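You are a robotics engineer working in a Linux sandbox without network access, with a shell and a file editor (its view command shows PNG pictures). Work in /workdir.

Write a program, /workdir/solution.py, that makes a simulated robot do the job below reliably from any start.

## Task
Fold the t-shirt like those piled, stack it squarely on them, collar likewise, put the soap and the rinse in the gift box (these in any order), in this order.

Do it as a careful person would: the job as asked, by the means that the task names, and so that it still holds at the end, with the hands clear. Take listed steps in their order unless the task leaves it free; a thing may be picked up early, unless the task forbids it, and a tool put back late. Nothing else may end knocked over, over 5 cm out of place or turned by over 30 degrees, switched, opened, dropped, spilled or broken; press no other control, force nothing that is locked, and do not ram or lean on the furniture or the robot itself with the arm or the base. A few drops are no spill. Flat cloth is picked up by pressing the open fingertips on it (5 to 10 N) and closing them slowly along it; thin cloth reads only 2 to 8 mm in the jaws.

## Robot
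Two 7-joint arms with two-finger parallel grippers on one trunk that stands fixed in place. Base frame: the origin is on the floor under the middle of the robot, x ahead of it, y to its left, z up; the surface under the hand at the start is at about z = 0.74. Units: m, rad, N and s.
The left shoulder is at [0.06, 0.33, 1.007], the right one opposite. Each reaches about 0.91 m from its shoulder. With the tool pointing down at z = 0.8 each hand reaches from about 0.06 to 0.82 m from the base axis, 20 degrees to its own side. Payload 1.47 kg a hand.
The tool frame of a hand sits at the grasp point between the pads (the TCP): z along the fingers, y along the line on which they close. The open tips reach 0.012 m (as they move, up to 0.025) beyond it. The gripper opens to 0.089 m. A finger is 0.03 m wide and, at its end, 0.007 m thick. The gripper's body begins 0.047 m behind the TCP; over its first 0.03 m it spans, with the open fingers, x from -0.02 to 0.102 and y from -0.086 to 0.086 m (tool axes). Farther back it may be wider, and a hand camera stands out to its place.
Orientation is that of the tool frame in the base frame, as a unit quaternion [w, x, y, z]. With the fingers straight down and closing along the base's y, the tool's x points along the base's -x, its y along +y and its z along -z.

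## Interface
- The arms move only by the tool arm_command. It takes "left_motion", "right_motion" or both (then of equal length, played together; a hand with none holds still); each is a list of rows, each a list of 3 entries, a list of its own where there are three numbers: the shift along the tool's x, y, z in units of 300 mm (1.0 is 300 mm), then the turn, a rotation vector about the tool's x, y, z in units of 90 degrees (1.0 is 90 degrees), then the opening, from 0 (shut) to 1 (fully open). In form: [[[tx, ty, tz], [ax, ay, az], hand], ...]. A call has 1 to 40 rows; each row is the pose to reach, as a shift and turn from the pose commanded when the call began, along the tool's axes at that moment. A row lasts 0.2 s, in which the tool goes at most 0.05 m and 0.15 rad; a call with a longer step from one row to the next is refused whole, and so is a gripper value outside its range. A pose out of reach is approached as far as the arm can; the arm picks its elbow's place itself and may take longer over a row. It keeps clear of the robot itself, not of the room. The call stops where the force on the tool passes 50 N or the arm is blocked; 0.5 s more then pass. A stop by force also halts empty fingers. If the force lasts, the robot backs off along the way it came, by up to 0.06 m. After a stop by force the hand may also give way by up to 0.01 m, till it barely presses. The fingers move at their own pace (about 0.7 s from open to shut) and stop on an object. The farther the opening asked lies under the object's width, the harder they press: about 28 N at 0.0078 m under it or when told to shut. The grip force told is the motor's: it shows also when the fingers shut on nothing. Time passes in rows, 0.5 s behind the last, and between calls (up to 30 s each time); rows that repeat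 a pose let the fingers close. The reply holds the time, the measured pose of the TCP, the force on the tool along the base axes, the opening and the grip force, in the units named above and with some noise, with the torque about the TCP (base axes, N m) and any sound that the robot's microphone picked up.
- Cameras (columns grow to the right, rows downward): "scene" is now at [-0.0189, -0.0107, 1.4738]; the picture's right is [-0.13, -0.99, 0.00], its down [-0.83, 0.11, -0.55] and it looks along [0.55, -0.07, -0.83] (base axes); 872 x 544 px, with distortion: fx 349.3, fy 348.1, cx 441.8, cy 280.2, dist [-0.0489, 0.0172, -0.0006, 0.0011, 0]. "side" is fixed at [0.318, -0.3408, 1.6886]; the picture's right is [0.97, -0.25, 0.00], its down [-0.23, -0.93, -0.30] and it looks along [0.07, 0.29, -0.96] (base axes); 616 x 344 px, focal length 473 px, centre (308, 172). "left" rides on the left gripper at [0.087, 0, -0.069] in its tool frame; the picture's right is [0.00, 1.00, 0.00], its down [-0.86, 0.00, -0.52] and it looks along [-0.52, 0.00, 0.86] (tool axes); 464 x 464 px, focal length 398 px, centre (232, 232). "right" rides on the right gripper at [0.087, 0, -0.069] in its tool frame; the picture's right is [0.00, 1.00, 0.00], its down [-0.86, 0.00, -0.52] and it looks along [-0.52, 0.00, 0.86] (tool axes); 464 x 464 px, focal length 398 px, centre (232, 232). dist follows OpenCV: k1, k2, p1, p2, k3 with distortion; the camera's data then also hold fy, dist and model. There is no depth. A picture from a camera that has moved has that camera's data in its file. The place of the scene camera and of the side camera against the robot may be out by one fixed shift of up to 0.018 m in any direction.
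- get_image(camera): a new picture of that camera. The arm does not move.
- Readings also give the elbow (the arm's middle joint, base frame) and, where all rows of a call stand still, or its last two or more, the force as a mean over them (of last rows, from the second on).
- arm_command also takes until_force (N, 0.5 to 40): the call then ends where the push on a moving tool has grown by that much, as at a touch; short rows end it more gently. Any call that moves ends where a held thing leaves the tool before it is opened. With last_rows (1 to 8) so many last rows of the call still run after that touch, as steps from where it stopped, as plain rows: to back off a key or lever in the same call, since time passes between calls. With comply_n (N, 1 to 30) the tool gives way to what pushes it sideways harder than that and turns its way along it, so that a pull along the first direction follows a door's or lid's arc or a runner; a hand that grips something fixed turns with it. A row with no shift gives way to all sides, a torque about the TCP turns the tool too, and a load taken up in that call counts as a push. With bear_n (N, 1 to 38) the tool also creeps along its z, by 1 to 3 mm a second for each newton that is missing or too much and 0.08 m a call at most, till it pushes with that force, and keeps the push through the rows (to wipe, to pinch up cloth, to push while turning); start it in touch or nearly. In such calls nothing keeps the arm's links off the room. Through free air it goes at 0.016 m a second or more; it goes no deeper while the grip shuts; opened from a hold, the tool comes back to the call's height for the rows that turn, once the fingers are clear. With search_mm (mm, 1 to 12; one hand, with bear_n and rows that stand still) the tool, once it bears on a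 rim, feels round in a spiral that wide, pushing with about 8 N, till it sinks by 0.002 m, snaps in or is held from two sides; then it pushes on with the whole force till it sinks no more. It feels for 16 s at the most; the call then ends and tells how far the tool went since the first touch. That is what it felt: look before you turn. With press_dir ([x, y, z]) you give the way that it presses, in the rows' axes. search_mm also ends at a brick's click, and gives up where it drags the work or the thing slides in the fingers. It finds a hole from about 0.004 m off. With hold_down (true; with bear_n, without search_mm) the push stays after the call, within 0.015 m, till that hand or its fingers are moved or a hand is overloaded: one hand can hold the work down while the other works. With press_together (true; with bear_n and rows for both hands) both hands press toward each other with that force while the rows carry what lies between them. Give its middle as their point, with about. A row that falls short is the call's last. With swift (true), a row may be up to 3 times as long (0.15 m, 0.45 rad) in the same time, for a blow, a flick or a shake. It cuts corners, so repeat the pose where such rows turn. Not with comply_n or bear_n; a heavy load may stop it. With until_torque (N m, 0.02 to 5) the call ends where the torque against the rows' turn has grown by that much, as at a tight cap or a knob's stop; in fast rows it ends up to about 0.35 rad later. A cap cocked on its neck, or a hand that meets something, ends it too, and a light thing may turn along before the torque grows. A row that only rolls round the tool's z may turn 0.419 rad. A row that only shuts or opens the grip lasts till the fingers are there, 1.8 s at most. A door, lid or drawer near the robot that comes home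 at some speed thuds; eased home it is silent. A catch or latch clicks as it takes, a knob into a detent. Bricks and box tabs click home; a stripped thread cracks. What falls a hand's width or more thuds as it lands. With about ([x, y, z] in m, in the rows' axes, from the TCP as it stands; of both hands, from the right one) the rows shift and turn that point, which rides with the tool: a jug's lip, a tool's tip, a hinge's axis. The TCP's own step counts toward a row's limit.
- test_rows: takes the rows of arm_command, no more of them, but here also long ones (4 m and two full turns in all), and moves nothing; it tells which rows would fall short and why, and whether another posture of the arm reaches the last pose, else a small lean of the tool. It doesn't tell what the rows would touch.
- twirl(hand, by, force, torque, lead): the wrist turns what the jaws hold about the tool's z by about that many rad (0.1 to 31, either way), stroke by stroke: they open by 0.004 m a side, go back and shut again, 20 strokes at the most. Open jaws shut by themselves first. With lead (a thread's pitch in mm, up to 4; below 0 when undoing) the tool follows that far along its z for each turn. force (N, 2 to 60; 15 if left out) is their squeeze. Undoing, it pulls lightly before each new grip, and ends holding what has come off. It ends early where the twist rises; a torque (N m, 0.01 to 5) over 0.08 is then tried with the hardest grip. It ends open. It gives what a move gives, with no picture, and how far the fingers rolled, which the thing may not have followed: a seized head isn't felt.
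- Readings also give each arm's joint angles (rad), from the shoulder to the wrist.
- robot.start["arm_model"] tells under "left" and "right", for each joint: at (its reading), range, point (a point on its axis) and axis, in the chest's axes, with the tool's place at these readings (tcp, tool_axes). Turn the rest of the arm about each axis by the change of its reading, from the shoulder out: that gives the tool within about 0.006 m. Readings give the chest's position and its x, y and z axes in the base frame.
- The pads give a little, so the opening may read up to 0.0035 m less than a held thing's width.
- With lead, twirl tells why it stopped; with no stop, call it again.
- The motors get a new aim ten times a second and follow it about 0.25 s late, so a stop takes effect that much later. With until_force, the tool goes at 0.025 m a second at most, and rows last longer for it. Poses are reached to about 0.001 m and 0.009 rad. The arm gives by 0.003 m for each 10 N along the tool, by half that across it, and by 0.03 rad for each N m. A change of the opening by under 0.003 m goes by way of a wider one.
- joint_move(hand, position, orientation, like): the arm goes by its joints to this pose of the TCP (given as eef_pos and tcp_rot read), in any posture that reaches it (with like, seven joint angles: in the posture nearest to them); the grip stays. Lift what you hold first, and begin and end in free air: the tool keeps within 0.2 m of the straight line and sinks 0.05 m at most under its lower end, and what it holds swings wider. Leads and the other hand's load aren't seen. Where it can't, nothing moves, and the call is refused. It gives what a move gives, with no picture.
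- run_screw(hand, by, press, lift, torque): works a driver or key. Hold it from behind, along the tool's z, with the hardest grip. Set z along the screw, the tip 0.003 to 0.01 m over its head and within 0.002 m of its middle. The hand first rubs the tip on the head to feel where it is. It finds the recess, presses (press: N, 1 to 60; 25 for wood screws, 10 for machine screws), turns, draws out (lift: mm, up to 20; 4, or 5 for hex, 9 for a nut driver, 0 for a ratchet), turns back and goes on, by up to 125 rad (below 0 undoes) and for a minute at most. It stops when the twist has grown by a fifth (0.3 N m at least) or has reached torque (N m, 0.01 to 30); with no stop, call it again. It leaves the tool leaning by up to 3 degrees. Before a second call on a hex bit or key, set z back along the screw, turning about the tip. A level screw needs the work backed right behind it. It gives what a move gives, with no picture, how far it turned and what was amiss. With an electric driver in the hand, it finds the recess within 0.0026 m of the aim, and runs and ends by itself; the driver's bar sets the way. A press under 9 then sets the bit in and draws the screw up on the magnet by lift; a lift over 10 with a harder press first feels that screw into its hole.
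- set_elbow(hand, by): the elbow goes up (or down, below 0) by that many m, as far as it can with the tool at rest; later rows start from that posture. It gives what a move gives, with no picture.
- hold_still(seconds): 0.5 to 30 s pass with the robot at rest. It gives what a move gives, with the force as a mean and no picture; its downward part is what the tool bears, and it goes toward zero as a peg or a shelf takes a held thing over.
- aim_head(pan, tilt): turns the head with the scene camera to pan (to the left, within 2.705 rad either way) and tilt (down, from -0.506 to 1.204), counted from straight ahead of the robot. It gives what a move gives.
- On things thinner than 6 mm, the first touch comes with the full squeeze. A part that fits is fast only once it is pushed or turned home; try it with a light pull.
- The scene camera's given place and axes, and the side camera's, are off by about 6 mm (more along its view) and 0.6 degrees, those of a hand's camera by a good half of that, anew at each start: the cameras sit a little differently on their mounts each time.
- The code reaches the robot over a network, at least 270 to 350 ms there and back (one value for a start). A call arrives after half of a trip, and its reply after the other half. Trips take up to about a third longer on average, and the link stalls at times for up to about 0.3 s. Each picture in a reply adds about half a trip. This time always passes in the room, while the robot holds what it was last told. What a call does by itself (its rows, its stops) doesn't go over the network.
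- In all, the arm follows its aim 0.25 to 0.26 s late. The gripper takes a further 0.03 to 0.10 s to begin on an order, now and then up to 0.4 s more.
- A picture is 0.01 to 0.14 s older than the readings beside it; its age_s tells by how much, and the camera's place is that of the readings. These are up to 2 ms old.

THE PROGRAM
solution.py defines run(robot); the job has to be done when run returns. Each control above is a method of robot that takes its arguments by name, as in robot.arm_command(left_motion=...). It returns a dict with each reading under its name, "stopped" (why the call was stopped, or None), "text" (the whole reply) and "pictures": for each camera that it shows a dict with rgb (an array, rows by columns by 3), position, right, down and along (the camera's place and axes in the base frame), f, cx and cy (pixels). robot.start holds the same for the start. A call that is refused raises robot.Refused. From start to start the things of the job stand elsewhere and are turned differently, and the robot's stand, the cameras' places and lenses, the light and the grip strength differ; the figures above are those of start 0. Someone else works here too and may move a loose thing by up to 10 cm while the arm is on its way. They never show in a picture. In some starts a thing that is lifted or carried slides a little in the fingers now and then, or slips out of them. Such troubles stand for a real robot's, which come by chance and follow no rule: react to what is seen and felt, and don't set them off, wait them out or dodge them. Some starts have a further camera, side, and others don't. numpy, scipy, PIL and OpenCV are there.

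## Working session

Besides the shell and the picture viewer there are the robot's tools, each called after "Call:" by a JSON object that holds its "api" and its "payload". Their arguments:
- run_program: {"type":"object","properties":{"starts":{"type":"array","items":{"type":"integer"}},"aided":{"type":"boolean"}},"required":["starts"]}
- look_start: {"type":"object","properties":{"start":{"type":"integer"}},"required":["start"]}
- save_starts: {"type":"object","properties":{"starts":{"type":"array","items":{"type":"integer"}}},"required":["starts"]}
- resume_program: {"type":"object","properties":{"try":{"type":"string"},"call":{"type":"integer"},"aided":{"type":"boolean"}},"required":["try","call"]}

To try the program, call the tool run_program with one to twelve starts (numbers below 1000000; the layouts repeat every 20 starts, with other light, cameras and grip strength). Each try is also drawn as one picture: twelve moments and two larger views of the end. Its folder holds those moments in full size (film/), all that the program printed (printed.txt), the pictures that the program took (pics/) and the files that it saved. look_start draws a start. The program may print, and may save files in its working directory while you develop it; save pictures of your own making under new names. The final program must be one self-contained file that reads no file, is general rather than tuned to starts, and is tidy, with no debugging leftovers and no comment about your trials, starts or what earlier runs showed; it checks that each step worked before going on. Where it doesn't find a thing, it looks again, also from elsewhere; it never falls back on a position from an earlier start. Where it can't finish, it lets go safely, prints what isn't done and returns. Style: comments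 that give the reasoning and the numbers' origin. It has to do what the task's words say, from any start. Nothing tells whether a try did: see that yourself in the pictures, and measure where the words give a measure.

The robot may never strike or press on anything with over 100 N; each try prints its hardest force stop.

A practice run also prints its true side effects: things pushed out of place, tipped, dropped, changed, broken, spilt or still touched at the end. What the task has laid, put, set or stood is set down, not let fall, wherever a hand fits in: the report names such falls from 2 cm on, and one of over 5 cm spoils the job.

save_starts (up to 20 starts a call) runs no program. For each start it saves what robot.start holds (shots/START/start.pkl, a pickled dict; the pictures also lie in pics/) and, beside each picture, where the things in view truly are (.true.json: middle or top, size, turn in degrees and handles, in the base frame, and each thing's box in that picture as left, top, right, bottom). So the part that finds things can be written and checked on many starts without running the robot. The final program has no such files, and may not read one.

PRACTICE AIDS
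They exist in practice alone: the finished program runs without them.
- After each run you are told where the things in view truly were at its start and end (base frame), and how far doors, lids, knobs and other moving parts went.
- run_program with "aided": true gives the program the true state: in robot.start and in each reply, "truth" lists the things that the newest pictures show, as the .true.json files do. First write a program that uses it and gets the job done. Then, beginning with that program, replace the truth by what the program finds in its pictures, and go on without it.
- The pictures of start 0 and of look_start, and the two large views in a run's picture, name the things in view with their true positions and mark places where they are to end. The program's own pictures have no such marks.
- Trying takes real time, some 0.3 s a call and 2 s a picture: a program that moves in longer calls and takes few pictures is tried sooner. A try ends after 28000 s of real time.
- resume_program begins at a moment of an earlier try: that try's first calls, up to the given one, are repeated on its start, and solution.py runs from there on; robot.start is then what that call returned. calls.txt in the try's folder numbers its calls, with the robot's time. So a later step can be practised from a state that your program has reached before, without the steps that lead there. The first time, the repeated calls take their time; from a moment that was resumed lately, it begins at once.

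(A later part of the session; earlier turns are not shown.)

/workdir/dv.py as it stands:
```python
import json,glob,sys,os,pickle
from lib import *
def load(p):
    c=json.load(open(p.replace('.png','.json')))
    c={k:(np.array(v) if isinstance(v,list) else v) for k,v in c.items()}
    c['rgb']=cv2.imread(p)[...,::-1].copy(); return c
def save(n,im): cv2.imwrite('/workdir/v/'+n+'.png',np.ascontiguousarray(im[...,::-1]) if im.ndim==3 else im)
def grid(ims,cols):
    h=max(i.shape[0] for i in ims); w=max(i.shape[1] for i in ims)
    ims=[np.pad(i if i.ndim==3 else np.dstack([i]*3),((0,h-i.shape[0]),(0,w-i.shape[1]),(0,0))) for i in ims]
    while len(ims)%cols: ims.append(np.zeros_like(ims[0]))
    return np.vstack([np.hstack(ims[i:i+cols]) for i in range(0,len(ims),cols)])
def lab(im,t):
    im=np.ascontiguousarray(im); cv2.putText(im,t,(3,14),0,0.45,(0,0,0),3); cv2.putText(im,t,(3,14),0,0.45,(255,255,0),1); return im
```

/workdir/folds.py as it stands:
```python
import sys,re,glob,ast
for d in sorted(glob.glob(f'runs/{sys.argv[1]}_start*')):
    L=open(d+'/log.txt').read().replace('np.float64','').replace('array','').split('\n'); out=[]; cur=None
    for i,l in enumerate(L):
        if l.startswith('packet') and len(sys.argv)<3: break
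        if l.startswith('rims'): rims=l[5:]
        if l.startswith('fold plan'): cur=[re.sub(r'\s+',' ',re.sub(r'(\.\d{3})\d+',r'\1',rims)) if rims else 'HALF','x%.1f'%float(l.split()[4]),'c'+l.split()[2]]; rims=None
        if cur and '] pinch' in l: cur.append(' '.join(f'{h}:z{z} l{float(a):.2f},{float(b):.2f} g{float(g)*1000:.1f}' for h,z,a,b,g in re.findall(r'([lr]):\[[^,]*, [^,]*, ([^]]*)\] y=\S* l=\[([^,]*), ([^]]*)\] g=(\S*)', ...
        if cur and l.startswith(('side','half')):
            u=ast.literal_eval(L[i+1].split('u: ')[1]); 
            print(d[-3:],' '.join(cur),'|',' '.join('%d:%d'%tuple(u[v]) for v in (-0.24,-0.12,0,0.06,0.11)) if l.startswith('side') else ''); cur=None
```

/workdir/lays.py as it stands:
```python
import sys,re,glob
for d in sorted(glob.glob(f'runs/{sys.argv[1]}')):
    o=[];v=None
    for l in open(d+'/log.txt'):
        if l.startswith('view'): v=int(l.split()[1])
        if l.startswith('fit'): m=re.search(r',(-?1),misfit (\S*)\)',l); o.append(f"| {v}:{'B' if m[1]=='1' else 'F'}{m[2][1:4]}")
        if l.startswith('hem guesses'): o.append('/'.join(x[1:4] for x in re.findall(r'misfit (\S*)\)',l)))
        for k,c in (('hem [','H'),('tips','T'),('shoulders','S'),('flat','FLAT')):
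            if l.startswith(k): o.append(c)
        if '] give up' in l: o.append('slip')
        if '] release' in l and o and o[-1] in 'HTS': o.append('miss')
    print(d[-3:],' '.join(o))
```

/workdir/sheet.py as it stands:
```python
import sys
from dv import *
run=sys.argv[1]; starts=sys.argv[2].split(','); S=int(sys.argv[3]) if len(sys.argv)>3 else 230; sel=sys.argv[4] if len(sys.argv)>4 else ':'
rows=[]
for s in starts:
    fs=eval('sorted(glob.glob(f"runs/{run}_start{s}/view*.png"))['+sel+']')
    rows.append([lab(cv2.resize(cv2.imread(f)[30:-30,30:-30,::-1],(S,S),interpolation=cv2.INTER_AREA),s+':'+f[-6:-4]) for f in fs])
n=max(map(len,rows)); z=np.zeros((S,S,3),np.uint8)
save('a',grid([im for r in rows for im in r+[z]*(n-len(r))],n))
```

Call:
{"api": "run_program", "payload": {"starts": [380,382,385,390,393,394,398,401,404,407,411,416], "aided": true}}

```text
start 380: the program ran to its end; ended at 316 s after 137 calls; force stops 0; side effects: none; picture: runs/013_start380/film.png
truly, at the start (base frame, m): tie-dyed t-shirt middle [0.455, 0.016, 0.772], its own corners (two of the hem, then the upper outer ends) [[0.534, 0.021, 0.741], [0.462, 0.012, 0.741], [0.406, 0.114, 0.741], [0.51, -0.061, 0.741]], the middle of its top edge [0.371, 0.038, 0.745], 21% lying open; soap middle [0.541, -0.335, 0.761], turned -105.0 degrees; gift box top [0.348, -0.293, 0.753], turned -93.0 degrees; rinse middle [0.579, -0.168, 0.758], turned 179.0 degrees; bandana middle [0.586, -0.46, 0.765], its own corners [[0.565, -0.48, 0.741], [0.492, -0.407, 0.747], [0.572, -0.509, 0.765], [0.708, -0.466, 0.741]], 17% lying open; folded stock shirt middle [0.422, 0.398, 0.801], turned -114.0 degrees; gift box middle [0.348, -0.293, 0.766], turned -93.0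 degrees; folded stock shirt middle [0.419, 0.393, 0.78], turned -113.0 degrees; gift board middle [0.418, -0.297, 0.744], turned -93.0 degrees; folded stock shirt middle [0.428, 0.397, 0.759], turned -115.0 degrees; market board middle [0.426, 0.395, 0.744], turned -114.0 degrees
truly, at the end (base frame, m): tie-dyed t-shirt middle [0.418, 0.401, 0.826], its own corners (two of the hem, then the upper outer ends) [[0.53, 0.385, 0.827], [0.504, 0.337, 0.822], [0.395, 0.376, 0.824], [0.375, 0.476, 0.823]], the middle of its top edge [0.523, 0.372, 0.826], 26% lying open; soap middle [0.541, -0.335, 0.761], turned -105.0 degrees; gift box top [0.348, -0.293, 0.753], turned -93.0 degrees; rinse middle [0.352, -0.438, 0.758], turned 0.0 degrees; folded stock shirt middle [0.422, 0.398, 0.801], turned -114.0 degrees; folded stock shirt middle [0.419, 0.393, 0.78], turned -113.0 degrees; folded stock shirt middle [0.428, 0.397, 0.759], turned -115.0 degrees; bandana middle [0.586, -0.46, 0.765], its own corners [[0.565, -0.48, 0.741], [0.492, -0.407, 0.747], [0.572, -0.509, 0.765], [0.708, -0.466, 0.741]], 17% lying open; market board middle [0.426, 0.395, 0.744], turned -114.0 degrees; gift board middle [0.418, -0.297, 0.744], turned -93.0 degrees; gift box middle [0.348, -0.293, 0.766], turned -93.0 degrees
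Stopped: the t-shirt is not to be seen. Not done: fold the t-shirt and stack it on the pile; put the soap and the rinse in the gift box.

start 382: the program ran to its end; ended at 446 s after 209 calls; force stops 0; side effects: none; picture: runs/013_start382/film.png
truly, at the start (base frame, m): tie-dyed t-shirt middle [0.555, -0.084, 0.772], its own corners (two of the hem, then the upper outer ends) [[0.634, -0.079, 0.741], [0.562, -0.088, 0.741], [0.506, 0.014, 0.741], [0.61, -0.161, 0.741]], the middle of its top edge [0.471, -0.062, 0.745], 21% lying open; soap middle [0.632, -0.292, 0.758], turned 132.0 degrees; gift box top [0.431, -0.393, 0.753], turned -89.0 degrees; rinse middle [0.666, -0.431, 0.785], turned -140.0 degrees; gift box middle [0.431, -0.393, 0.766], turned -89.0 degrees; gift board middle [0.501, -0.392, 0.744], turned -89.0 degrees; folded stock shirt middle [0.525, 0.205, 0.801], turned -87.0 degrees; folded stock shirt middle [0.524, 0.199, 0.78], turned -86.0 degrees; folded stock shirt middle [0.536, 0.206, 0.759], turned -89.0 degrees; market board middle [0.529, 0.204, 0.744], turned -87.0 degrees; bandana middle [0.686, -0.56, 0.765], its own corners [[0.665, -0.58, 0.741], [0.592, -0.507, 0.747], [0.672, -0.609, 0.765], [0.809, -0.566, 0.741]], 17% lying open
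truly, at the end (base frame, m): tie-dyed t-shirt middle [0.524, 0.208, 0.824], its own corners (two of the hem, then the upper outer ends) [[0.634, 0.248, 0.817], [0.645, 0.125, 0.804], [0.505, 0.159, 0.823], [0.466, 0.267, 0.823]], the middle of its top edge [0.635, 0.2, 0.818], 31% lying open; soap middle [0.403, -0.406, 0.765], turned 90.0 degrees; gift box top [0.431, -0.394, 0.753], turned -90.0 degrees; rinse middle [0.468, -0.382, 0.789], turned -139.0 degrees; gift box middle [0.431, -0.394, 0.766], turned -90.0 degrees; gift board middle [0.501, -0.392, 0.744], turned -89.0 degrees; folded stock shirt middle [0.524, 0.205, 0.801], turned -87.0 degrees; folded stock shirt middle [0.524, 0.199, 0.78], turned -86.0 degrees; folded stock shirt middle [0.536, 0.206, 0.759], turned -89.0 degrees; bandana middle [0.686, -0.56, 0.765], its own corners [[0.665, -0.58, 0.741], [0.592, -0.507, 0.747], [0.672, -0.609, 0.765], [0.809, -0.566, 0.741]], 17% lying open; market board middle [0.529, 0.204, 0.744], turned -87.0 degrees

start 385: the program ran to its end; ended at 469 s after 217 calls; force stops 0; side effects: none; picture: runs/013_start385/film.png
truly, at the start (base frame, m): tie-dyed t-shirt middle [0.461, 0.084, 0.772], its own corners (two of the hem, then the upper outer ends) [[0.382, 0.08, 0.741], [0.454, 0.088, 0.741], [0.51, -0.014, 0.741], [0.406, 0.161, 0.741]], the middle of its top edge [0.545, 0.062, 0.745], 20% lying open; soap middle [0.596, -0.143, 0.757], turned 165.0 degrees; gift box top [0.34, -0.207, 0.753], turned -97.0 degrees; rinse middle [0.465, -0.158, 0.785], turned -150.0 degrees; bandana middle [0.586, -0.41, 0.765], its own corners [[0.565, -0.43, 0.741], [0.492, -0.357, 0.747], [0.572, -0.459, 0.765], [0.708,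 -0.416, 0.741]], 17% lying open; gift board middle [0.409, -0.216, 0.744], turned -97.0 degrees; gift box middle [0.34, -0.207, 0.766], turned -97.0 degrees
truly, at the end (base frame, m): tie-dyed t-shirt middle [0.419, 0.482, 0.824], its own corners (two of the hem, then the upper outer ends) [[0.54, 0.507, 0.821], [0.523, 0.437, 0.825], [0.428, 0.487, 0.823], [0.471, 0.564, 0.823]], the middle of its top edge [0.507, 0.44, 0.828], 28% lying open; soap middle [0.308, -0.216, 0.765], turned 83.0 degrees; gift box top [0.34, -0.207, 0.753], turned -97.0 degrees; rinse middle [0.373, -0.219, 0.789], turned -157.0 degrees; folded stock shirt middle [0.41, 0.48, 0.801], turned -104.0 degrees; folded stock shirt middle [0.408, 0.475, 0.78], turned -103.0 degrees; bandana middle [0.586, -0.41, 0.765], its own corners [[0.565, -0.43, 0.741], [0.492, -0.357, 0.747], [0.572, -0.459, 0.765], [0.708, -0.416, 0.741]], 17% lying open; folded stock shirt middle [0.417, 0.474, 0.759], turned -106.0 degrees; market board middle [0.414, 0.478, 0.744], turned -104.0 degrees; gift board middle [0.409, -0.216, 0.744], turned -97.0 degrees; gift box middle [0.34, -0.207, 0.766], turned -97.0 degrees

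start 390: the program ran to its end; ended at 919 s after 359 calls; force stops 1, the hardest at 50 N; side effects: none; picture: runs/013_start390/film.png
truly, at the start (base frame, m): tie-dyed t-shirt middle [0.461, -0.066, 0.772], its own corners (two of the hem, then the upper outer ends) [[0.382, -0.07, 0.741], [0.454, -0.062, 0.741], [0.51, -0.164, 0.741], [0.406, 0.011, 0.741]], the middle of its top edge [0.545, -0.088, 0.745], 20% lying open; soap middle [0.458, -0.242, 0.752], turned 67.0 degrees; gift box top [0.372, -0.389, 0.753], turned -93.0 degrees; rinse middle [0.489, -0.342, 0.785], turned -112.0 degrees; gift box middle [0.372, -0.389, 0.766], turned -93.0 degrees; gift board middle [0.442, -0.393, 0.744], turned -93.0 degrees; folded stock shirt middle [0.414, 0.282, 0.801], turned -81.0 degrees; folded stock shirt middle [0.414, 0.276, 0.78], turned -80.0 degrees; bandana middle [0.586, -0.56, 0.765], its own corners [[0.565, -0.58, 0.741], [0.492, -0.507, 0.747], [0.572, -0.609, 0.765], [0.709, -0.566, 0.741]], 17% lying open; folded stock shirt middle [0.425, 0.288, 0.759], turned -82.0 degrees; market board middle [0.418, 0.282, 0.744], turned -81.0 degrees
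truly, at the end (base frame, m): tie-dyed t-shirt middle [0.469, -0.234, 0.76], its own corners (two of the hem, then the upper outer ends) [[0.264, -0.244, 0.742], [0.447, -0.185, 0.743], [0.591, -0.263, 0.767], [0.344, -0.149, 0.752]], the middle of its top edge [0.519, -0.208, 0.758], 25% lying open; soap middle [0.247, -0.563, 0.752], turned 69.0 degrees; gift box top [0.372, -0.389, 0.753], turned -93.0 degrees; rinse middle [0.377, -0.521, 0.776], turned -112.0 degrees; folded stock shirt middle [0.414, 0.282, 0.801], turned -81.0 degrees; gift board middle [0.442, -0.393, 0.744], turned -93.0 degrees; folded stock shirt middle [0.414, 0.276, 0.78], turned -80.0 degrees; gift box middle [0.372, -0.389, 0.766], turned -93.0 degrees; folded stock shirt middle [0.425, 0.288, 0.759], turned -82.0 degrees; bandana middle [0.586, -0.56, 0.765], its own corners [[0.565, -0.58, 0.741], [0.492, -0.507, 0.747], [0.572, -0.609, 0.765], [0.709, -0.566, 0.741]], 17% lying open; market board middle [0.418, 0.282, 0.744], turned -81.0 degrees
Stopped: dev time limit. Not done: fold the t-shirt and stack it on the pile; put the soap and the rinse in the gift box.

start 393: the program ran to its end; ended at 353 s after 157 calls; force stops 0; side effects: none; picture: runs/013_start393/film.png
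truly, at the start (base frame, m): tie-dyed t-shirt middle [0.461, 0.034, 0.772], its own corners (two of the hem, then the upper outer ends) [[0.382, 0.03, 0.741], [0.454, 0.038, 0.741], [0.51, -0.064, 0.741], [0.406, 0.111, 0.741]], the middle of its top edge [0.545, 0.012, 0.745], 20% lying open; soap middle [0.476, -0.292, 0.761], turned 77.0 degrees; gift box top [0.352, -0.275, 0.753], turned -101.0 degrees; rinse middle [0.584, -0.291, 0.785], turned 124.0 degrees; bandana middle [0.586, -0.46, 0.765], its own corners [[0.565, -0.48, 0.741], [0.492, -0.407, 0.747], [0.572, -0.509, 0.765], [0.708, -0.466, 0.741]], 17% lying open; gift board middle [0.421, -0.289, 0.744], turned -101.0 degrees; gift box middle [0.352, -0.275, 0.766], turned -101.0 degrees; folded stock shirt middle [0.422, 0.349, 0.801], turned -87.0 degrees; folded stock shirt middle [0.422, 0.343, 0.78], turned -86.0 degrees; folded stock shirt middle [0.434, 0.35, 0.759], turned -89.0 degrees
truly, at the end (base frame, m): tie-dyed t-shirt middle [0.431, 0.348, 0.825], its own corners (two of the hem, then the upper outer ends) [[0.539, 0.363, 0.814], [0.522, 0.345, 0.823], [0.446, 0.291, 0.827], [0.401, 0.439, 0.825]], the middle of its top edge [0.538, 0.347, 0.822], 26% lying open; soap middle [0.31, -0.287, 0.765], turned -101.0 degrees; gift box top [0.352, -0.275, 0.753], turned -101.0 degrees; rinse middle [0.385, -0.282, 0.789], turned 109.0 degrees; folded stock shirt middle [0.418, 0.349, 0.801], turned -88.0 degrees; folded stock shirt middle [0.418, 0.343, 0.78], turned -87.0 degrees; bandana middle [0.586, -0.46, 0.765], its own corners [[0.565, -0.48, 0.741], [0.492, -0.407, 0.747], [0.572, -0.509, 0.765], [0.708, -0.466, 0.741]], 17% lying open; folded stock shirt middle [0.429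, 0.349, 0.759], turned -90.0 degrees; market board middle [0.426, 0.348, 0.744], turned -88.0 degrees; gift board middle [0.421, -0.289, 0.744], turned -101.0 degrees; gift box middle [0.352, -0.275, 0.766], turned -101.0 degrees

start 394: the program ran to its end; ended at 579 s after 273 calls; force stops 0; side effects: none; picture: runs/013_start394/film.png
truly, at the start (base frame, m): tie-dyed t-shirt middle [0.555, -0.084, 0.772], its own corners (two of the hem, then the upper outer ends) [[0.634, -0.079, 0.741], [0.562, -0.088, 0.741], [0.506, 0.014, 0.741], [0.61, -0.161, 0.741]], the middle of its top edge [0.471, -0.062, 0.745], 21% lying open; soap middle [0.682, -0.353, 0.761], turned 8.0 degrees; gift box top [0.524, -0.321, 0.753], turned -179.0 degrees; rinse middle [0.65, -0.227, 0.776], turned 119.0 degrees; gift board middle [0.518, -0.383, 0.744], turned -90.0 degrees; gift box middle [0.524, -0.321, 0.766], turned -179.0 degrees; folded stock shirt middle [0.522, 0.219, 0.801], turned -97.0 degrees; folded stock shirt middle [0.52, 0.213, 0.78], turned -95.0 degrees; bandana middle [0.686, -0.56, 0.765], its own corners [[0.665, -0.58, 0.741], [0.592, -0.507, 0.747], [0.672, -0.609, 0.765], [0.809, -0.566, 0.741]], 17% lying open; folded stock shirt middle [0.53, 0.211, 0.759], turned -98.0 degrees; market board middle [0.526, 0.217, 0.744], turned -97.0 degrees
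truly, at the end (base frame, m): tie-dyed t-shirt middle [0.523, 0.221, 0.826], its own corners (two of the hem, then the upper outer ends) [[0.62, 0.206, 0.813], [0.63, 0.138, 0.831], [0.549, 0.242, 0.831], [0.492, 0.253, 0.824]], the middle of its top edge [0.606, 0.235, 0.845], 27% lying open; soap middle [0.521, -0.267, 0.76], turned -178.0 degrees; gift box top [0.528, -0.295, 0.751], turned -179.0 degrees; rinse middle [0.531, -0.315, 0.789], turned 53.0 degrees; gift board middle [0.52, -0.392, 0.744], turned -89.0 degrees; gift box middle [0.528, -0.293, 0.764], turned -179.0 degrees; folded stock shirt middle [0.521, 0.219, 0.801], turned -97.0 degrees; folded stock shirt middle [0.52, 0.213, 0.78], turned -96.0 degrees; folded stock shirt middle [0.53, 0.211, 0.759], turned -98.0 degrees; market board middle [0.526, 0.217, 0.744], turned -97.0 degrees; bandana middle [0.686, -0.56, 0.765], its own corners [[0.665, -0.58, 0.741], [0.592, -0.507, 0.747], [0.672, -0.609, 0.765], [0.809, -0.566, 0.741]], 17% lying open

start 398: the program ran to its end; ended at 355 s after 165 calls; force stops 0; side effects: none; picture: runs/013_start398/film.png
truly, at the start (base frame, m): tie-dyed t-shirt middle [0.511, 0.034, 0.772], its own corners (two of the hem, then the upper outer ends) [[0.432, 0.03, 0.741], [0.504, 0.038, 0.741], [0.56, -0.064, 0.741], [0.456, 0.111, 0.741]], the middle of its top edge [0.595, 0.012, 0.745], 20% lying open; soap middle [0.666, -0.233, 0.758], turned -111.0 degrees; gift box top [0.411, -0.288, 0.753], turned -87.0 degrees; rinse middle [0.536, -0.31, 0.785], turned -157.0 degrees; gift box middle [0.411, -0.288, 0.766], turned -87.0 degrees; gift board middle [0.481, -0.285, 0.744], turned -87.0 degrees; bandana middle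 [0.636, -0.46, 0.765], its own corners [[0.615, -0.48, 0.741], [0.542, -0.407, 0.747], [0.622, -0.509, 0.765], [0.758, -0.466, 0.741]], 17% lying open; folded stock shirt middle [0.466, 0.351, 0.801], turned -109.0 degrees; folded stock shirt middle [0.463, 0.346, 0.78], turned -108.0 degrees; folded stock shirt middle [0.473, 0.348, 0.759], turned -111.0 degrees
truly, at the end (base frame, m): tie-dyed t-shirt middle [0.465, 0.347, 0.825], its own corners (two of the hem, then the upper outer ends) [[0.589, 0.337, 0.822], [0.576, 0.315, 0.825], [0.391, 0.309, 0.825], [0.447, 0.439, 0.822]], the middle of its top edge [0.556, 0.296, 0.826], 26% lying open; soap middle [0.437, -0.274, 0.765], turned -88.0 degrees; gift box top [0.411, -0.288, 0.753], turned -87.0 degrees; rinse middle [0.375, -0.301, 0.789], turned -154.0 degrees; folded stock shirt middle [0.462, 0.353, 0.801], turned -109.0 degrees; folded stock shirt middle [0.461, 0.347, 0.78], turned -108.0 degrees; folded stock shirt middle [0.47, 0.349, 0.759], turned -111.0 degrees; market board middle [0.47, 0.349, 0.744], turned -109.0 degrees; bandana middle [0.636, -0.46, 0.765], its own corners [[0.615, -0.48, 0.741], [0.542, -0.407, 0.747], [0.622, -0.509, 0.765], [0.758, -0.466, 0.741]], 17% lying open; gift box middle [0.411, -0.288, 0.766], turned -87.0 degrees; gift board middle [0.481, -0.285, 0.744], turned -87.0 degrees

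start 401: the program ran to its end; ended at 360 s after 169 calls; force stops 0; side effects: none; picture: runs/013_start401/film.png
truly, at the start (base frame, m): tie-dyed t-shirt middle [0.511, 0.084, 0.772], its own corners (two of the hem, then the upper outer ends) [[0.432, 0.08, 0.741], [0.504, 0.088, 0.741], [0.56, -0.014, 0.741], [0.456, 0.161, 0.741]], the middle of its top edge [0.595, 0.062, 0.745], 20% lying open; soap middle [0.6, -0.248, 0.761], turned -6.0 degrees; gift box top [0.428, -0.24, 0.753], turned -91.0 degrees; rinse middle [0.615, -0.181, 0.785], turned 94.0 degrees; gift box middle [0.428, -0.24, 0.766], turned -91.0 degrees; gift board middle [0.498, -0.242, 0.744], turned -91.0 degrees
truly, at the end (base frame, m): tie-dyed t-shirt middle [0.466, 0.431, 0.826], its own corners (two of the hem, then the upper outer ends) [[0.544, 0.501, 0.813], [0.548, 0.457, 0.825], [0.488, 0.357, 0.825], [0.448, 0.45, 0.825]], the middle of its top edge [0.569, 0.474, 0.814], 27% lying open; soap middle [0.398, -0.252, 0.765], turned -92.0 degrees; gift box top [0.428, -0.24, 0.753], turned -91.0 degrees; rinse middle [0.463, -0.23, 0.789], turned -86.0 degrees; folded stock shirt middle [0.484, 0.439, 0.801], turned -64.0 degrees; folded stock shirt middle [0.485, 0.433, 0.78], turned -63.0 degrees; folded stock shirt middle [0.492, 0.438, 0.759], turned -66.0 degrees; market board middle [0.488, 0.44, 0.744], turned -64.0 degrees; bandana middle [0.636, -0.41, 0.765], its own corners [[0.615, -0.43, 0.741], [0.542, -0.357, 0.747], [0.622, -0.459, 0.765], [0.758, -0.416, 0.741]], 17% lying open; gift box middle [0.428, -0.24, 0.766], turned -91.0 degrees; gift board middle [0.498, -0.242, 0.744], turned -91.0 degrees

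start 404: the program ran to its end; ended at 392 s after 179 calls; force stops 0; side effects: none; picture: runs/013_start404/film.png
truly, at the start (base frame, m): tie-dyed t-shirt middle [0.461, 0.034, 0.772], its own corners (two of the hem, then the upper outer ends) [[0.382, 0.03, 0.741], [0.454, 0.038, 0.741], [0.51, -0.064, 0.741], [0.406, 0.111, 0.741]], the middle of its top edge [0.545, 0.012, 0.745], 20% lying open; soap middle [0.454, -0.135, 0.752], turned 34.0 degrees; gift box top [0.355, -0.31, 0.753], turned -88.0 degrees; rinse middle [0.472, -0.336, 0.785], turned -168.0 degrees; bandana middle [0.586, -0.46, 0.765], its own corners [[0.565, -0.48, 0.741], [0.492, -0.407, 0.747], [0.572, -0.509, 0.765], [0.708, -0.466, 0.741]], 17% lying open; gift box middle [0.355, -0.31, 0.766], turned -88.0 degrees; gift board middle [0.425, -0.308, 0.744], turned -88.0 degrees; folded stock shirt middle [0.421, 0.338, 0.801], turned -68.0 degrees; folded stock shirt middle [0.422, 0.332, 0.78], turned -67.0 degrees; folded stock shirt middle [0.43, 0.339, 0.759], turned -70.0 degrees
truly, at the end (base frame, m): tie-dyed t-shirt middle [0.424, 0.336, 0.825], its own corners (two of the hem, then the upper outer ends) [[0.519, 0.413, 0.827], [0.529, 0.367, 0.826], [0.426, 0.271, 0.82], [0.394, 0.381, 0.821]], the middle of its top edge [0.518, 0.364, 0.827], 26% lying open; soap middle [0.388, -0.294, 0.765], turned 91.0 degrees; gift box top [0.355, -0.31, 0.753], turned -88.0 degrees; rinse middle [0.317, -0.316, 0.789], turned -168.0 degrees; folded stock shirt middle [0.421, 0.337, 0.801], turned -68.0 degrees; folded stock shirt middle [0.422, 0.332, 0.78], turned -67.0 degrees; bandana middle [0.586, -0.46, 0.765], its own corners [[0.565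, -0.48, 0.741], [0.492, -0.407, 0.747], [0.572, -0.509, 0.765], [0.708, -0.466, 0.741]], 17% lying open; folded stock shirt middle [0.43, 0.339, 0.759], turned -70.0 degrees; market board middle [0.425, 0.338, 0.744], turned -68.0 degrees; gift board middle [0.425, -0.308, 0.744], turned -88.0 degrees; gift box middle [0.355, -0.31, 0.766], turned -88.0 degrees

start 407: the program ran to its end; ended at 442 s after 204 calls; force stops 0; side effects: none; picture: runs/013_start407/film.png
truly, at the start (base frame, m): tie-dyed t-shirt middle [0.555, -0.084, 0.772], its own corners (two of the hem, then the upper outer ends) [[0.634, -0.079, 0.741], [0.562, -0.088, 0.741], [0.506, 0.014, 0.741], [0.61, -0.161, 0.741]], the middle of its top edge [0.471, -0.062, 0.745], 21% lying open; soap middle [0.658, -0.453, 0.761], turned 30.0 degrees; gift box top [0.463, -0.405, 0.753], turned -88.0 degrees; rinse middle [0.657, -0.297, 0.776], turned 76.0 degrees; gift box middle [0.463, -0.405, 0.766], turned -88.0 degrees; gift board middle [0.533, -0.403, 0.744], turned -88.0 degrees; folded stock shirt middle [0.54, 0.322, 0.801], turned -92.0 degrees; folded stock shirt middle [0.539, 0.317, 0.78], turned -91.0 degrees
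truly, at the end (base frame, m): tie-dyed t-shirt middle [0.535, 0.321, 0.824], its own corners (two of the hem, then the upper outer ends) [[0.64, 0.369, 0.821], [0.626, 0.26, 0.821], [0.553, 0.324, 0.83], [0.58, 0.312, 0.817]], the middle of its top edge [0.64, 0.319, 0.818], 29% lying open; soap middle [0.492, -0.393, 0.765], turned 92.0 degrees; gift box top [0.463, -0.405, 0.753], turned -88.0 degrees; rinse middle [0.427, -0.407, 0.789], turned 168.0 degrees; folded stock shirt middle [0.54, 0.323, 0.801], turned -92.0 degrees; folded stock shirt middle [0.539, 0.317, 0.78], turned -91.0 degrees; gift box middle [0.463, -0.405, 0.766], turned -88.0 degrees; gift board middle [0.533, -0.403, 0.744], turned -88.0 degrees; folded stock shirt middle [0.549, 0.318, 0.759], turned -94.0 degrees; market board middle [0.544, 0.321, 0.744], turned -92.0 degrees; bandana middle [0.686, -0.56, 0.765], its own corners [[0.665, -0.58, 0.741], [0.592, -0.507, 0.747], [0.672, -0.609, 0.765], [0.809, -0.566, 0.741]], 17% lying open

start 411: the program ran to its end; ended at 420 s after 198 calls; force stops 0; side effects: none; picture: runs/013_start411/film.png
truly, at the start (base frame, m): tie-dyed t-shirt middle [0.461, 0.084, 0.772], its own corners (two of the hem, then the upper outer ends) [[0.382, 0.08, 0.741], [0.454, 0.088, 0.741], [0.51, -0.014, 0.741], [0.406, 0.161, 0.741]], the middle of its top edge [0.545, 0.062, 0.745], 20% lying open; soap middle [0.471, -0.241, 0.761], turned -74.0 degrees; gift box top [0.476, -0.123, 0.75], turned -80.0 degrees; rinse middle [0.705, -0.3, 0.776], turned -85.0 degrees; gift board middle [0.403, -0.243, 0.744], turned -92.0 degrees; bandana middle [0.586, -0.41, 0.765], its own corners [[0.565, -0.43, 0.741],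 [0.492, -0.357, 0.747], [0.572, -0.459, 0.765], [0.708, -0.416, 0.741]], 17% lying open; gift box middle [0.476, -0.122, 0.763], turned -80.0 degrees; folded stock shirt middle [0.401, 0.429, 0.801], turned -107.0 degrees; folded stock shirt middle [0.399, 0.424, 0.78], turned -106.0 degrees
truly, at the end (base frame, m): tie-dyed t-shirt middle [0.394, 0.428, 0.825], its own corners (two of the hem, then the upper outer ends) [[0.507, 0.47, 0.826], [0.487, 0.403, 0.822], [0.371, 0.368, 0.826], [0.428, 0.429, 0.816]], the middle of its top edge [0.488, 0.386, 0.831], 27% lying open; soap middle [0.5, -0.096, 0.76], turned -80.0 degrees; gift box top [0.475, -0.12, 0.749], turned -80.0 degrees; rinse middle [0.441, -0.127, 0.787], turned -73.0 degrees; folded stock shirt middle [0.401, 0.429, 0.801], turned -107.0 degrees; folded stock shirt middle [0.399, 0.424, 0.78], turned -106.0 degrees; bandana middle [0.586, -0.41, 0.765], its own corners [[0.565, -0.43, 0.741], [0.492, -0.357, 0.747], [0.572, -0.459, 0.765], [0.708, -0.416, 0.741]], 17% lying open; folded stock shirt middle [0.408, 0.424, 0.759], turned -108.0 degrees; market board middle [0.405, 0.427, 0.744], turned -107.0 degrees; gift board middle [0.403, -0.243, 0.744], turned -92.0 degrees; gift box middle [0.475, -0.119, 0.763], turned -80.0 degrees

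start 416: the program ran to its end; ended at 369 s after 172 calls; force stops 0; side effects: none; picture: runs/013_start416/film.png
truly, at the start (base frame, m): tie-dyed t-shirt middle [0.611, -0.016, 0.772], its own corners (two of the hem, then the upper outer ends) [[0.532, -0.02, 0.741], [0.604, -0.012, 0.741], [0.66, -0.114, 0.741], [0.556, 0.061, 0.741]], the middle of its top edge [0.695, -0.038, 0.745], 20% lying open; soap middle [0.711, -0.371, 0.761], turned 47.0 degrees; gift box top [0.519, -0.339, 0.753], turned -89.0 degrees; rinse middle [0.698, -0.204, 0.758], turned -178.0 degrees; gift box middle [0.519, -0.339, 0.766], turned -89.0 degrees; gift board middle [0.589, -0.337, 0.744], turned -89.0 degrees; bandana middle [0.736, -0.51, 0.765], its own corners [[0.715, -0.53, 0.741], [0.642, -0.457, 0.747], [0.722, -0.559, 0.765], [0.859, -0.516, 0.741]], 17% lying open; folded stock shirt middle [0.551, 0.356, 0.801], turned -72.0 degrees
truly, at the end (base frame, m): tie-dyed t-shirt middle [0.553, 0.351, 0.826], its own corners (two of the hem, then the upper outer ends) [[0.622, 0.449, 0.813], [0.655, 0.304, 0.815], [0.541, 0.344, 0.825], [0.539, 0.395, 0.823]], the middle of its top edge [0.663, 0.356, 0.816], 28% lying open; soap middle [0.488, -0.356, 0.765], turned 91.0 degrees; gift box top [0.522, -0.339, 0.753], turned -89.0 degrees; rinse middle [0.559, -0.322, 0.771], turned 180.0 degrees; folded stock shirt middle [0.551, 0.356, 0.801], turned -73.0 degrees; folded stock shirt middle [0.552, 0.35, 0.78], turned -71.0 degrees; folded stock shirt middle [0.561, 0.361, 0.759], turned -74.0 degrees; gift box middle [0.522, -0.339, 0.766], turned -89.0 degrees; market board middle [0.556, 0.357, 0.744], turned -73.0 degrees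; gift board middle [0.589, -0.337, 0.744], turned -89.0 degrees; bandana middle [0.736, -0.51, 0.765], its own corners [[0.715, -0.53, 0.741], [0.642, -0.457, 0.747], [0.722, -0.559, 0.765], [0.859, -0.516, 0.741]], 17% lying open
```

```bash
cd /workdir; python lays.py '013_*'; python folds.py 013 | cut -c1-200; grep "^face\|^packet\|^stacked\|^carry" runs/013_*/log.txt | sed 's/runs.013_start//; s/.log.txt//; s/Pose([^)]*misfit/m/; s/array//' | cut -c1-170
```

```text
380 | 0:F.82 .53 T | 1:B.46 .21/.21 H | 2:B.01 FLAT
382 | 0:F.82 .53 T | 1:F.38 .10/.10 H | 2:B.05 FLAT
385 | 0:F.82 .54 T | 1:B.43 .12/.12 H | 2:B.04 FLAT
390 | 0:F.82 .53 T | 1:B.44 .10/.10 H | 2:B.02 FLAT | 10:B.81 .53 T | 11:B.77 .48/.50 T | 12:B.77 .46/.46 T | 13:B.74 .46/.46 T | 14:B.73 .40/.44 T | 15:B.65 .31/.41 T | 16:B.41 .36/.43 T slip | 17:F.75 .50 T | 18:F.60 .35/.35 T | 19:B.56 .39/.39 T miss | 20:B.56 .39 T
393 | 0:F.82 .53 T | 1:F.37 .09/.09 H | 2:B.04 FLAT
394 | 0:F.81 .53 T | 1:F.39 .15/.15 H | 2:B.12 FLAT
398 | 0:F.83 .54 T | 1:F.41 .12/.12 H | 2:B.04 FLAT
401 | 0:F.81 .52 T | 1:B.40 .07/.07 H | 2:B.02 FLAT
404 | 0:F.82 .53 T | 1:B.45 .17/.17 H | 2:B.02 FLAT
407 | 0:F.81 .53 T | 1:B.44 .14/.14 H | 2:B.02 FLAT
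411 | 0:F.81 .51 T | 1:B.39 .08/.08 H | 2:B.02 FLAT
416 | 0:F.82 .53 T | 1:F.39 .11/.11 H | 2:B.02 FLAT
380 [-0.159 -0.243] [-0.208 0.02 ] 0.094 x2.0 c3.1 l:z745 l0.31,0.04 g3.3 r:z744 l0.07,0.05 g2.5 | -84:158 -75:161 -82:218 -87:243 -99:178
380 [ 0.155 -0.242] [0.239 0.044] 0.099 x5.0 c5.95 l:z743 l-0.00,-0.00 g4.4 r:z746 l0.30,-0.05 g3.2 | -78:102 -75:100 -81:89 -81:91 -92:89
380 HALF x0.0 c0.61 l:z744 l0.06,-0.06 g2.8 r:z744 l0.05,0.00 g2.4 | 
382 [-0.155 -0.243] [-0.2 0.047] 0.094 x20.0 c20.04 r:z752 l0.00,0.04 g4.5 | -141:157 -127:155 -89:195 -87:213 -87:127
382 [-0.155 -0.208] None 0.094 x30.0 c30.03 r:z742 l0.00,0.05 g2.9 | -93:149 -105:153 -93:193 -89:213 -87:125
382 [ 0.164 -0.241] [0.215 0.053] 0.099 x2.0 c3.51 l:z743 l0.01,0.00 g4.5 r:z747 l0.36,-0.07 g3.0 | -80:92 -94:104 -90:98 -88:90 -89:91
382 HALF x0.0 c1.67 l:z743 l0.04,-0.12 g1.4 r:z743 l0.05,-0.05 g2.9 | 
385 [-0.147 -0.243] [-0.218 0.02 ] 0.094 x0.0 c1.15 l:z745 l0.25,0.03 g3.1 r:z744 l0.00,0.05 g3.6 | -80:173 -80:171 -77:206 -79:224 -82:166
385 [ 0.161 -0.241] [0.2 0.053] 0.099 x3.0 c8.27 l:z742 l0.01,-0.05 g3.8 r:z747 l-0.00,0.36 g3.7 | -76:96 -82:96 -85:93 -89:111 -91:97
385 HALF x0.0 c1.21 l:z743 l0.04,0.12 g2.4 r:z744 l0.06,0.12 g0.1 | 
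385 HALF x0.0 c0.83 l:z744 l0.00,0.06 g2.8 r:z744 l-0.01,0.06 g0.0 | 
385 HALF x0.0 c0.54 l:z745 l0.00,0.00 g4.5 r:z745 l0.00,0.00 g5.9 | 
390 [-0.162 -0.235] [-0.182 0.035] 0.094 x2.0 c3.79 l:z749 l0.02,-0.37 g7.6 r:z742 l0.01,0.05 g3.1 | -76:145 -88:152 -108:200 -119:213 -109:159
390 [ 0.157 -0.239] [0.225 0.044] 0.099 x0.0 c0.75 l:z742 l0.01,-0.04 g2.8 r:z745 l0.18,-0.05 g2.8 | -62:98 -72:96 -107:95 -116:100 -110:102
390 HALF x0.0 c1.75 l:z745 l0.05,-0.23 g0.0 r:z745 l0.06,-0.23 g2.7 | 
390 HALF x0.0 c1.14 l:z745 l0.01,-0.19 g0.0 r:z745 l0.01,-0.18 g2.9 | 
390 HALF x0.0 c1.14 l:z745 l0.01,-0.18 g0.1 r:z746 l0.02,-0.18 g4.5 | 
390 HALF x0.0 c2.32 l:z745 l0.03,-0.24 g0.0 r:z745 l0.03,-0.24 g2.4 | 
393 [-0.168 -0.227] [-0.192 0.071] 0.094 x0.0 c2.49 l:z748 l0.36,0.05 g3.9 r:z745 l0.18,0.06 g2.5 | -93:135 -91:148 -84:209 -78:223 -70:133
393 [ 0.155 -0.243] [0.208 0.042] 0.099 x2.0 c3.47 l:z742 l0.00,-0.04 g3.0 r:z747 l0.01,0.36 g3.8 | -69:86 -74:96 -75:95 -74:106 -74:96
393 HALF x0.0 c0.52 l:z744 l0.05,0.01 g3.1 r:z744 l0.05,0.06 g2.4 | 
394 [-0.155 -0.241] [-0.199 0.039] 0.094 x20.0 c20.04 r:z75 l0.00,0.05 g4.0 | -136:134 -112:140 -94:176 -92:188 -86:106
394 [-0.146 -0.216] None 0.094 x30.0 c30.03 r:z742 l0.00,0.05 g3.5 | -75:131 -99:139 -95:175 -93:187 -87:105
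394 [ 0.166 -0.23 ] [0.187 0.071] 0.099 x0.0 c1.07 l:z742 l-0.01,-0.04 g3.1 r:z746 l0.30,-0.08 g3.0 | -54:90 -82:98 -93:94 -98:93 -97:82
394 HALF x0.0 c1.38 l:z743 l0.05,-0.07 g1.5 r:z743 l0.03,-0.06 g2.1 | 
398 [-0.161 -0.238] [-0.169 0.074] 0.094 x0.0 c2.05 l:z747 l0.36,0.05 g4.1 r:z743 l0.12,0.05 g3.7 | -82:142 -91:149 -90:212 -87:223 -81:145
398 [ 0.163 -0.234] [0.232 0.045] 0.099 x2.0 c4.49 l:z742 l-0.00,-0.05 g3.0 r:z748 l0.02,0.37 g3.7 | -61:89 -75:93 -81:89 -81:92 -81:90
398 HALF x0.0 c0.61 l:z745 l0.05,-0.06 g2.0 r:z743 l0.05,-0.00 g2.6 | 
401 [-0.163 -0.239] [-0.175 0.055] 0.094 x1.0 c2.34 l:z747 l0.36,0.07 g3.4 r:z744 l0.00,0.04 g4.8 | -74:143 -83:154 -84:220 -84:232 -79:155
401 [ 0.158 -0.241] [0.219 0.051] 0.099 x2.0 c5.77 l:z743 l0.00,-0.05 g3.6 r:z747 l0.36,-0.03 g3.8 | -59:93 -79:89 -97:79 -106:76 -107:71
401 HALF x0.0 c0.52 l:z744 l0.05,-0.06 g1.8 r:z744 l0.05,0.01 g2.8 | 
404 [-0.166 -0.233] [-0.175 0.014] 0.094 x1.0 c6.23 l:z748 l0.36,0.04 g7.7 r:z742 l-0.05,0.05 g2.3 | -99:137 -88:148 -61:197 -53:187 -55:153
404 [ 0.155 -0.241] [0.204 0.02 ] 0.099 x1.0 c2.5 l:z745 l0.06,-0.05 g2.7 r:z746 l0.35,-0.06 g3.5 | -73:92 -86:83 -95:71 -96:70 -98:73
404 HALF x0.0 c0.61 l:z745 l0.05,-0.12 g2.4 r:z744 l0.05,-0.00 g1.8 | 
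407 [-0.16 -0.237] [-0.227 0.028] 0.094 x20.0 c20.05 r:z743 l0.01,0.05 g2.7 | -93:159 -116:161 -94:166 -94:187 -95:183
407 [-0.153 -0.191] None 0.094 x30.0 c30.03 r:z742 l-0.00,0.05 g2.8 | -89:153 -108:157 -96:164 -96:185 -97:183
407 [ 0.157 -0.243] [0.2 0.08] 0.099 x2.0 c3.57 l:z744 l0.01,-0.05 g3.5 r:z747 l0.36,-0.04 g3.2 | -81:92 -104:88 -97:83 -99:83 -102:80
407 HALF x0.0 c0.88 l:z744 l0.05,-0.06 g0.2 r:z744 l0.05,0.01 g3.5 | 
407 HALF x0.0 c0.75 l:z744 l0.00,-0.06 g2.8 r:z745 l0.00,-0.00 g4.2 | 
411 [-0.157 -0.235] [-0.185 0.057] 0.094 x0.0 c1.41 l:z747 l0.37,0.05 g3.5 r:z745 l0.01,0.05 g3.4 | -75:154 -84:156 -85:214 -84:232 -85:174
411 [ 0.155 -0.242] [0.24 0.039] 0.099 x0.0 c7.78 l:z744 l0.19,-0.03 g2.4 r:z748 l0.35,-0.03 g3.6 | -60:108 -84:91 -99:78 -107:70 -114:68
411 HALF x0.0 c0.52 l:z744 l0.05,0.00 g3.7 r:z744 l0.05,0.07 g2.6 | 
416 [-0.157 -0.241] [-0.204 0.058] 0.094 x20.0 c20.05 r:z744 l0.00,0.05 g4.1 | -135:152 -107:157 -88:210 -85:237 -84:176
416 [-0.133 -0.219] None 0.094 x30.0 c30.49 r:z746 l0.12,0.05 g3.7 | -74:147 -98:156 -93:209 -90:238 -87:175
416 [ 0.16 -0.24] [0.232 0.052] 0.099 x20.0 c23.15 l:z743 l-0.06,-0.03 g2.1 | -67:124 -93:105 -96:89 -97:86 -96:83
416 HALF x0.0 c1.32 l:z744 l0.05,-0.07 g3.4 r:z743 l0.06,-0.00 g2.2 | 
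380:packet Block([0.6512, 0.023],355.2,[0.223, 0.178],0.758) m 0.112) stray 0.003986182614617542
380:face (([-0.007,  0.061]), np.float64(0.0049318372875308825))
380:carry plan 4.01 ('left', 'right') (0.03, 0, 0)
382:packet Block([0.6987, -0.1555],356.4,[0.219, 0.207],0.758) m 0.153) stray 0.00892009776664393
382:face (([0.004, 0.066]), np.float64(0.06665652472166705))
382:carry plan 2.18 ('left', 'right') (0.03, 0, 0)
382:stacked m 0.184) Block([0.5278, 0.1985],357.2,[0.219, 0.207],0.827) off [ 0.005 -0.009] -6.863334232001041 stray 0.004885799146772826
385:packet Block([0.6455, 0.1273],6.7,[0.212, 0.189],0.758) m 0.071) stray 0.017117242392841667
385:face (([0.003, 0.058]), np.float64(-0.010621422158795912))
385:carry plan 5.43 ('left', 'right') (0.03, 0, 0)
385:stacked m 0.059) Block([0.4104, 0.4745],346.3,[0.212, 0.189],0.826) off [ 0.008 -0.002] -0.7938974566586635 stray 0.010599588711218175
390:packet Block([0.4727, -0.1103],180.6,[0.433, 0.179],0.758) m 0.369) stray 0.05366713433336989
390:face (([-0.  ,  0.17]), np.float64(-0.08135478926950723))
393:packet Block([0.6397, 0.0128],1.4,[0.209, 0.179],0.758) m 0.070) stray 0.005183607604199003
393:face (([0.001, 0.059]), np.float64(0.02295588637737689))
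393:carry plan 1.98 ('left', 'right') (0.03, 0, 0)
393:stacked m 0.053) Block([0.429, 0.3461],3.0,[0.209, 0.179],0.817) off [ 0.005 -0.002] -0.4648747834244657 stray 0.014637322114133253
394:packet Block([0.7034, -0.1602],-11.1,[0.214, 0.202],0.758) m 0.206) stray 0.003925755371023701
394:face (([0.001, 0.081]), np.float64(-0.11678593054243658))
394:carry plan 2.09 ('left', 'right') (0.03, 0, 0)
394:stacked m 0.227) Block([0.5294, 0.198],337.2,[0.214, 0.202],0.827) off [ 0.013 -0.021] -17.66846711190651 stray 0.013016260551598643
394:carry plan 3.85 ('left', 'right') (0.03, 0, 0)
394:stacked m 0.284) Block([0.5204, 0.2129],-8.8,[0.214, 0.202],0.827) off [ 0.002 -0.007] -3.6765081450519532 stray 0.023108885186427855
398:packet Block([0.6441, -0.0263],3.4,[0.209, 0.179],0.758) m 0.124) stray 0.003816931547099431
398:face (([0.002, 0.069]), np.float64(-0.03355250299988777))
398:carry plan 3.9 ('left', 'right') (0.03, 0, 0)
398:stacked m 0.114) Block([0.4622, 0.3426],338.8,[0.209, 0.179],0.816) off [ 0.006 -0.006] -2.9228097327826075 stray 0.019168605534491942
401:packet Block([0.6424, 0.0387],3.4,[0.222, 0.187],0.758) m 0.072) stray 0.0029360951010312525
401:face (([-0.001,  0.065]), np.float64(0.042563407714728996))
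401:carry plan 22.34 ('left', 'right') (0, 0.012, -0.06)
401:stacked m 0.089) Block([0.4767, 0.432],23.9,[0.222, 0.187],0.828) off [-0.004 -0.   ] -3.5785517641322846 stray 0.0016798360129198775
404:packet Block([0.6433, -0.0466],352.1,[0.212, 0.177],0.758) m 0.049) stray 0.003915561427001404
404:face (([0.002, 0.057]), np.float64(-0.012413612374206906))
404:carry plan 2.68 ('left', 'right') (0.03, 0, 0)
404:stacked m 0.048) Block([0.4232, 0.3339],20.6,[0.212, 0.177],0.824) off [ 0.003 -0.003] -2.4412799058758594 stray 0.010252295575461243
407:packet Block([0.694, -0.0701],0.7,[0.224, 0.2],0.758) m 0.094) stray 0.005685661806922773
407:face (([-0.006,  0.058]), np.float64(0.009483349033679978))
407:carry plan 3.49 ('left', 'right') (0.03, 0, 0)
407:stacked m 0.106) Block([0.5424, 0.3179],-1.8,[0.224, 0.2],0.831) off [ 0.005 -0.005] -1.7343857598570365 stray 0.002663421415219358
411:packet Block([0.6305, 0.0557],4.4,[0.227, 0.189],0.758) m 0.035) stray 0.004908576700568712
411:face (([0.002, 0.06 ]), np.float64(-0.01924430700269686))
411:carry plan 4.53 ('left', 'right') (0.03, 0, 0)
411:stacked m 0.090) Block([0.4004, 0.4216],345.3,[0.227, 0.189],0.833) off [ 0.004 -0.006] 0.046593995674104514 stray 0.012140510765829393
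416:packet Block([0.7351, -0.0329],0.0,[0.21, 0.212],0.758) m 0.106) stray 0.00799999999999998
416:face (([0.006, 0.056]), np.float64(0.0837435609999937))
416:carry plan 9.41 ('left', 'right') (0, 0, 0)
416:stacked m 0.105) Block([0.5508, 0.3508],18.4,[0.21, 0.212],0.820) off [ 0.003 -0.003] -0.36726221063291103 stray 0.007953882081587427
```

```bash
cd /workdir; python sheet.py 013 380,382,385,393,394,398 200 :8
```

```text
(no output)
```

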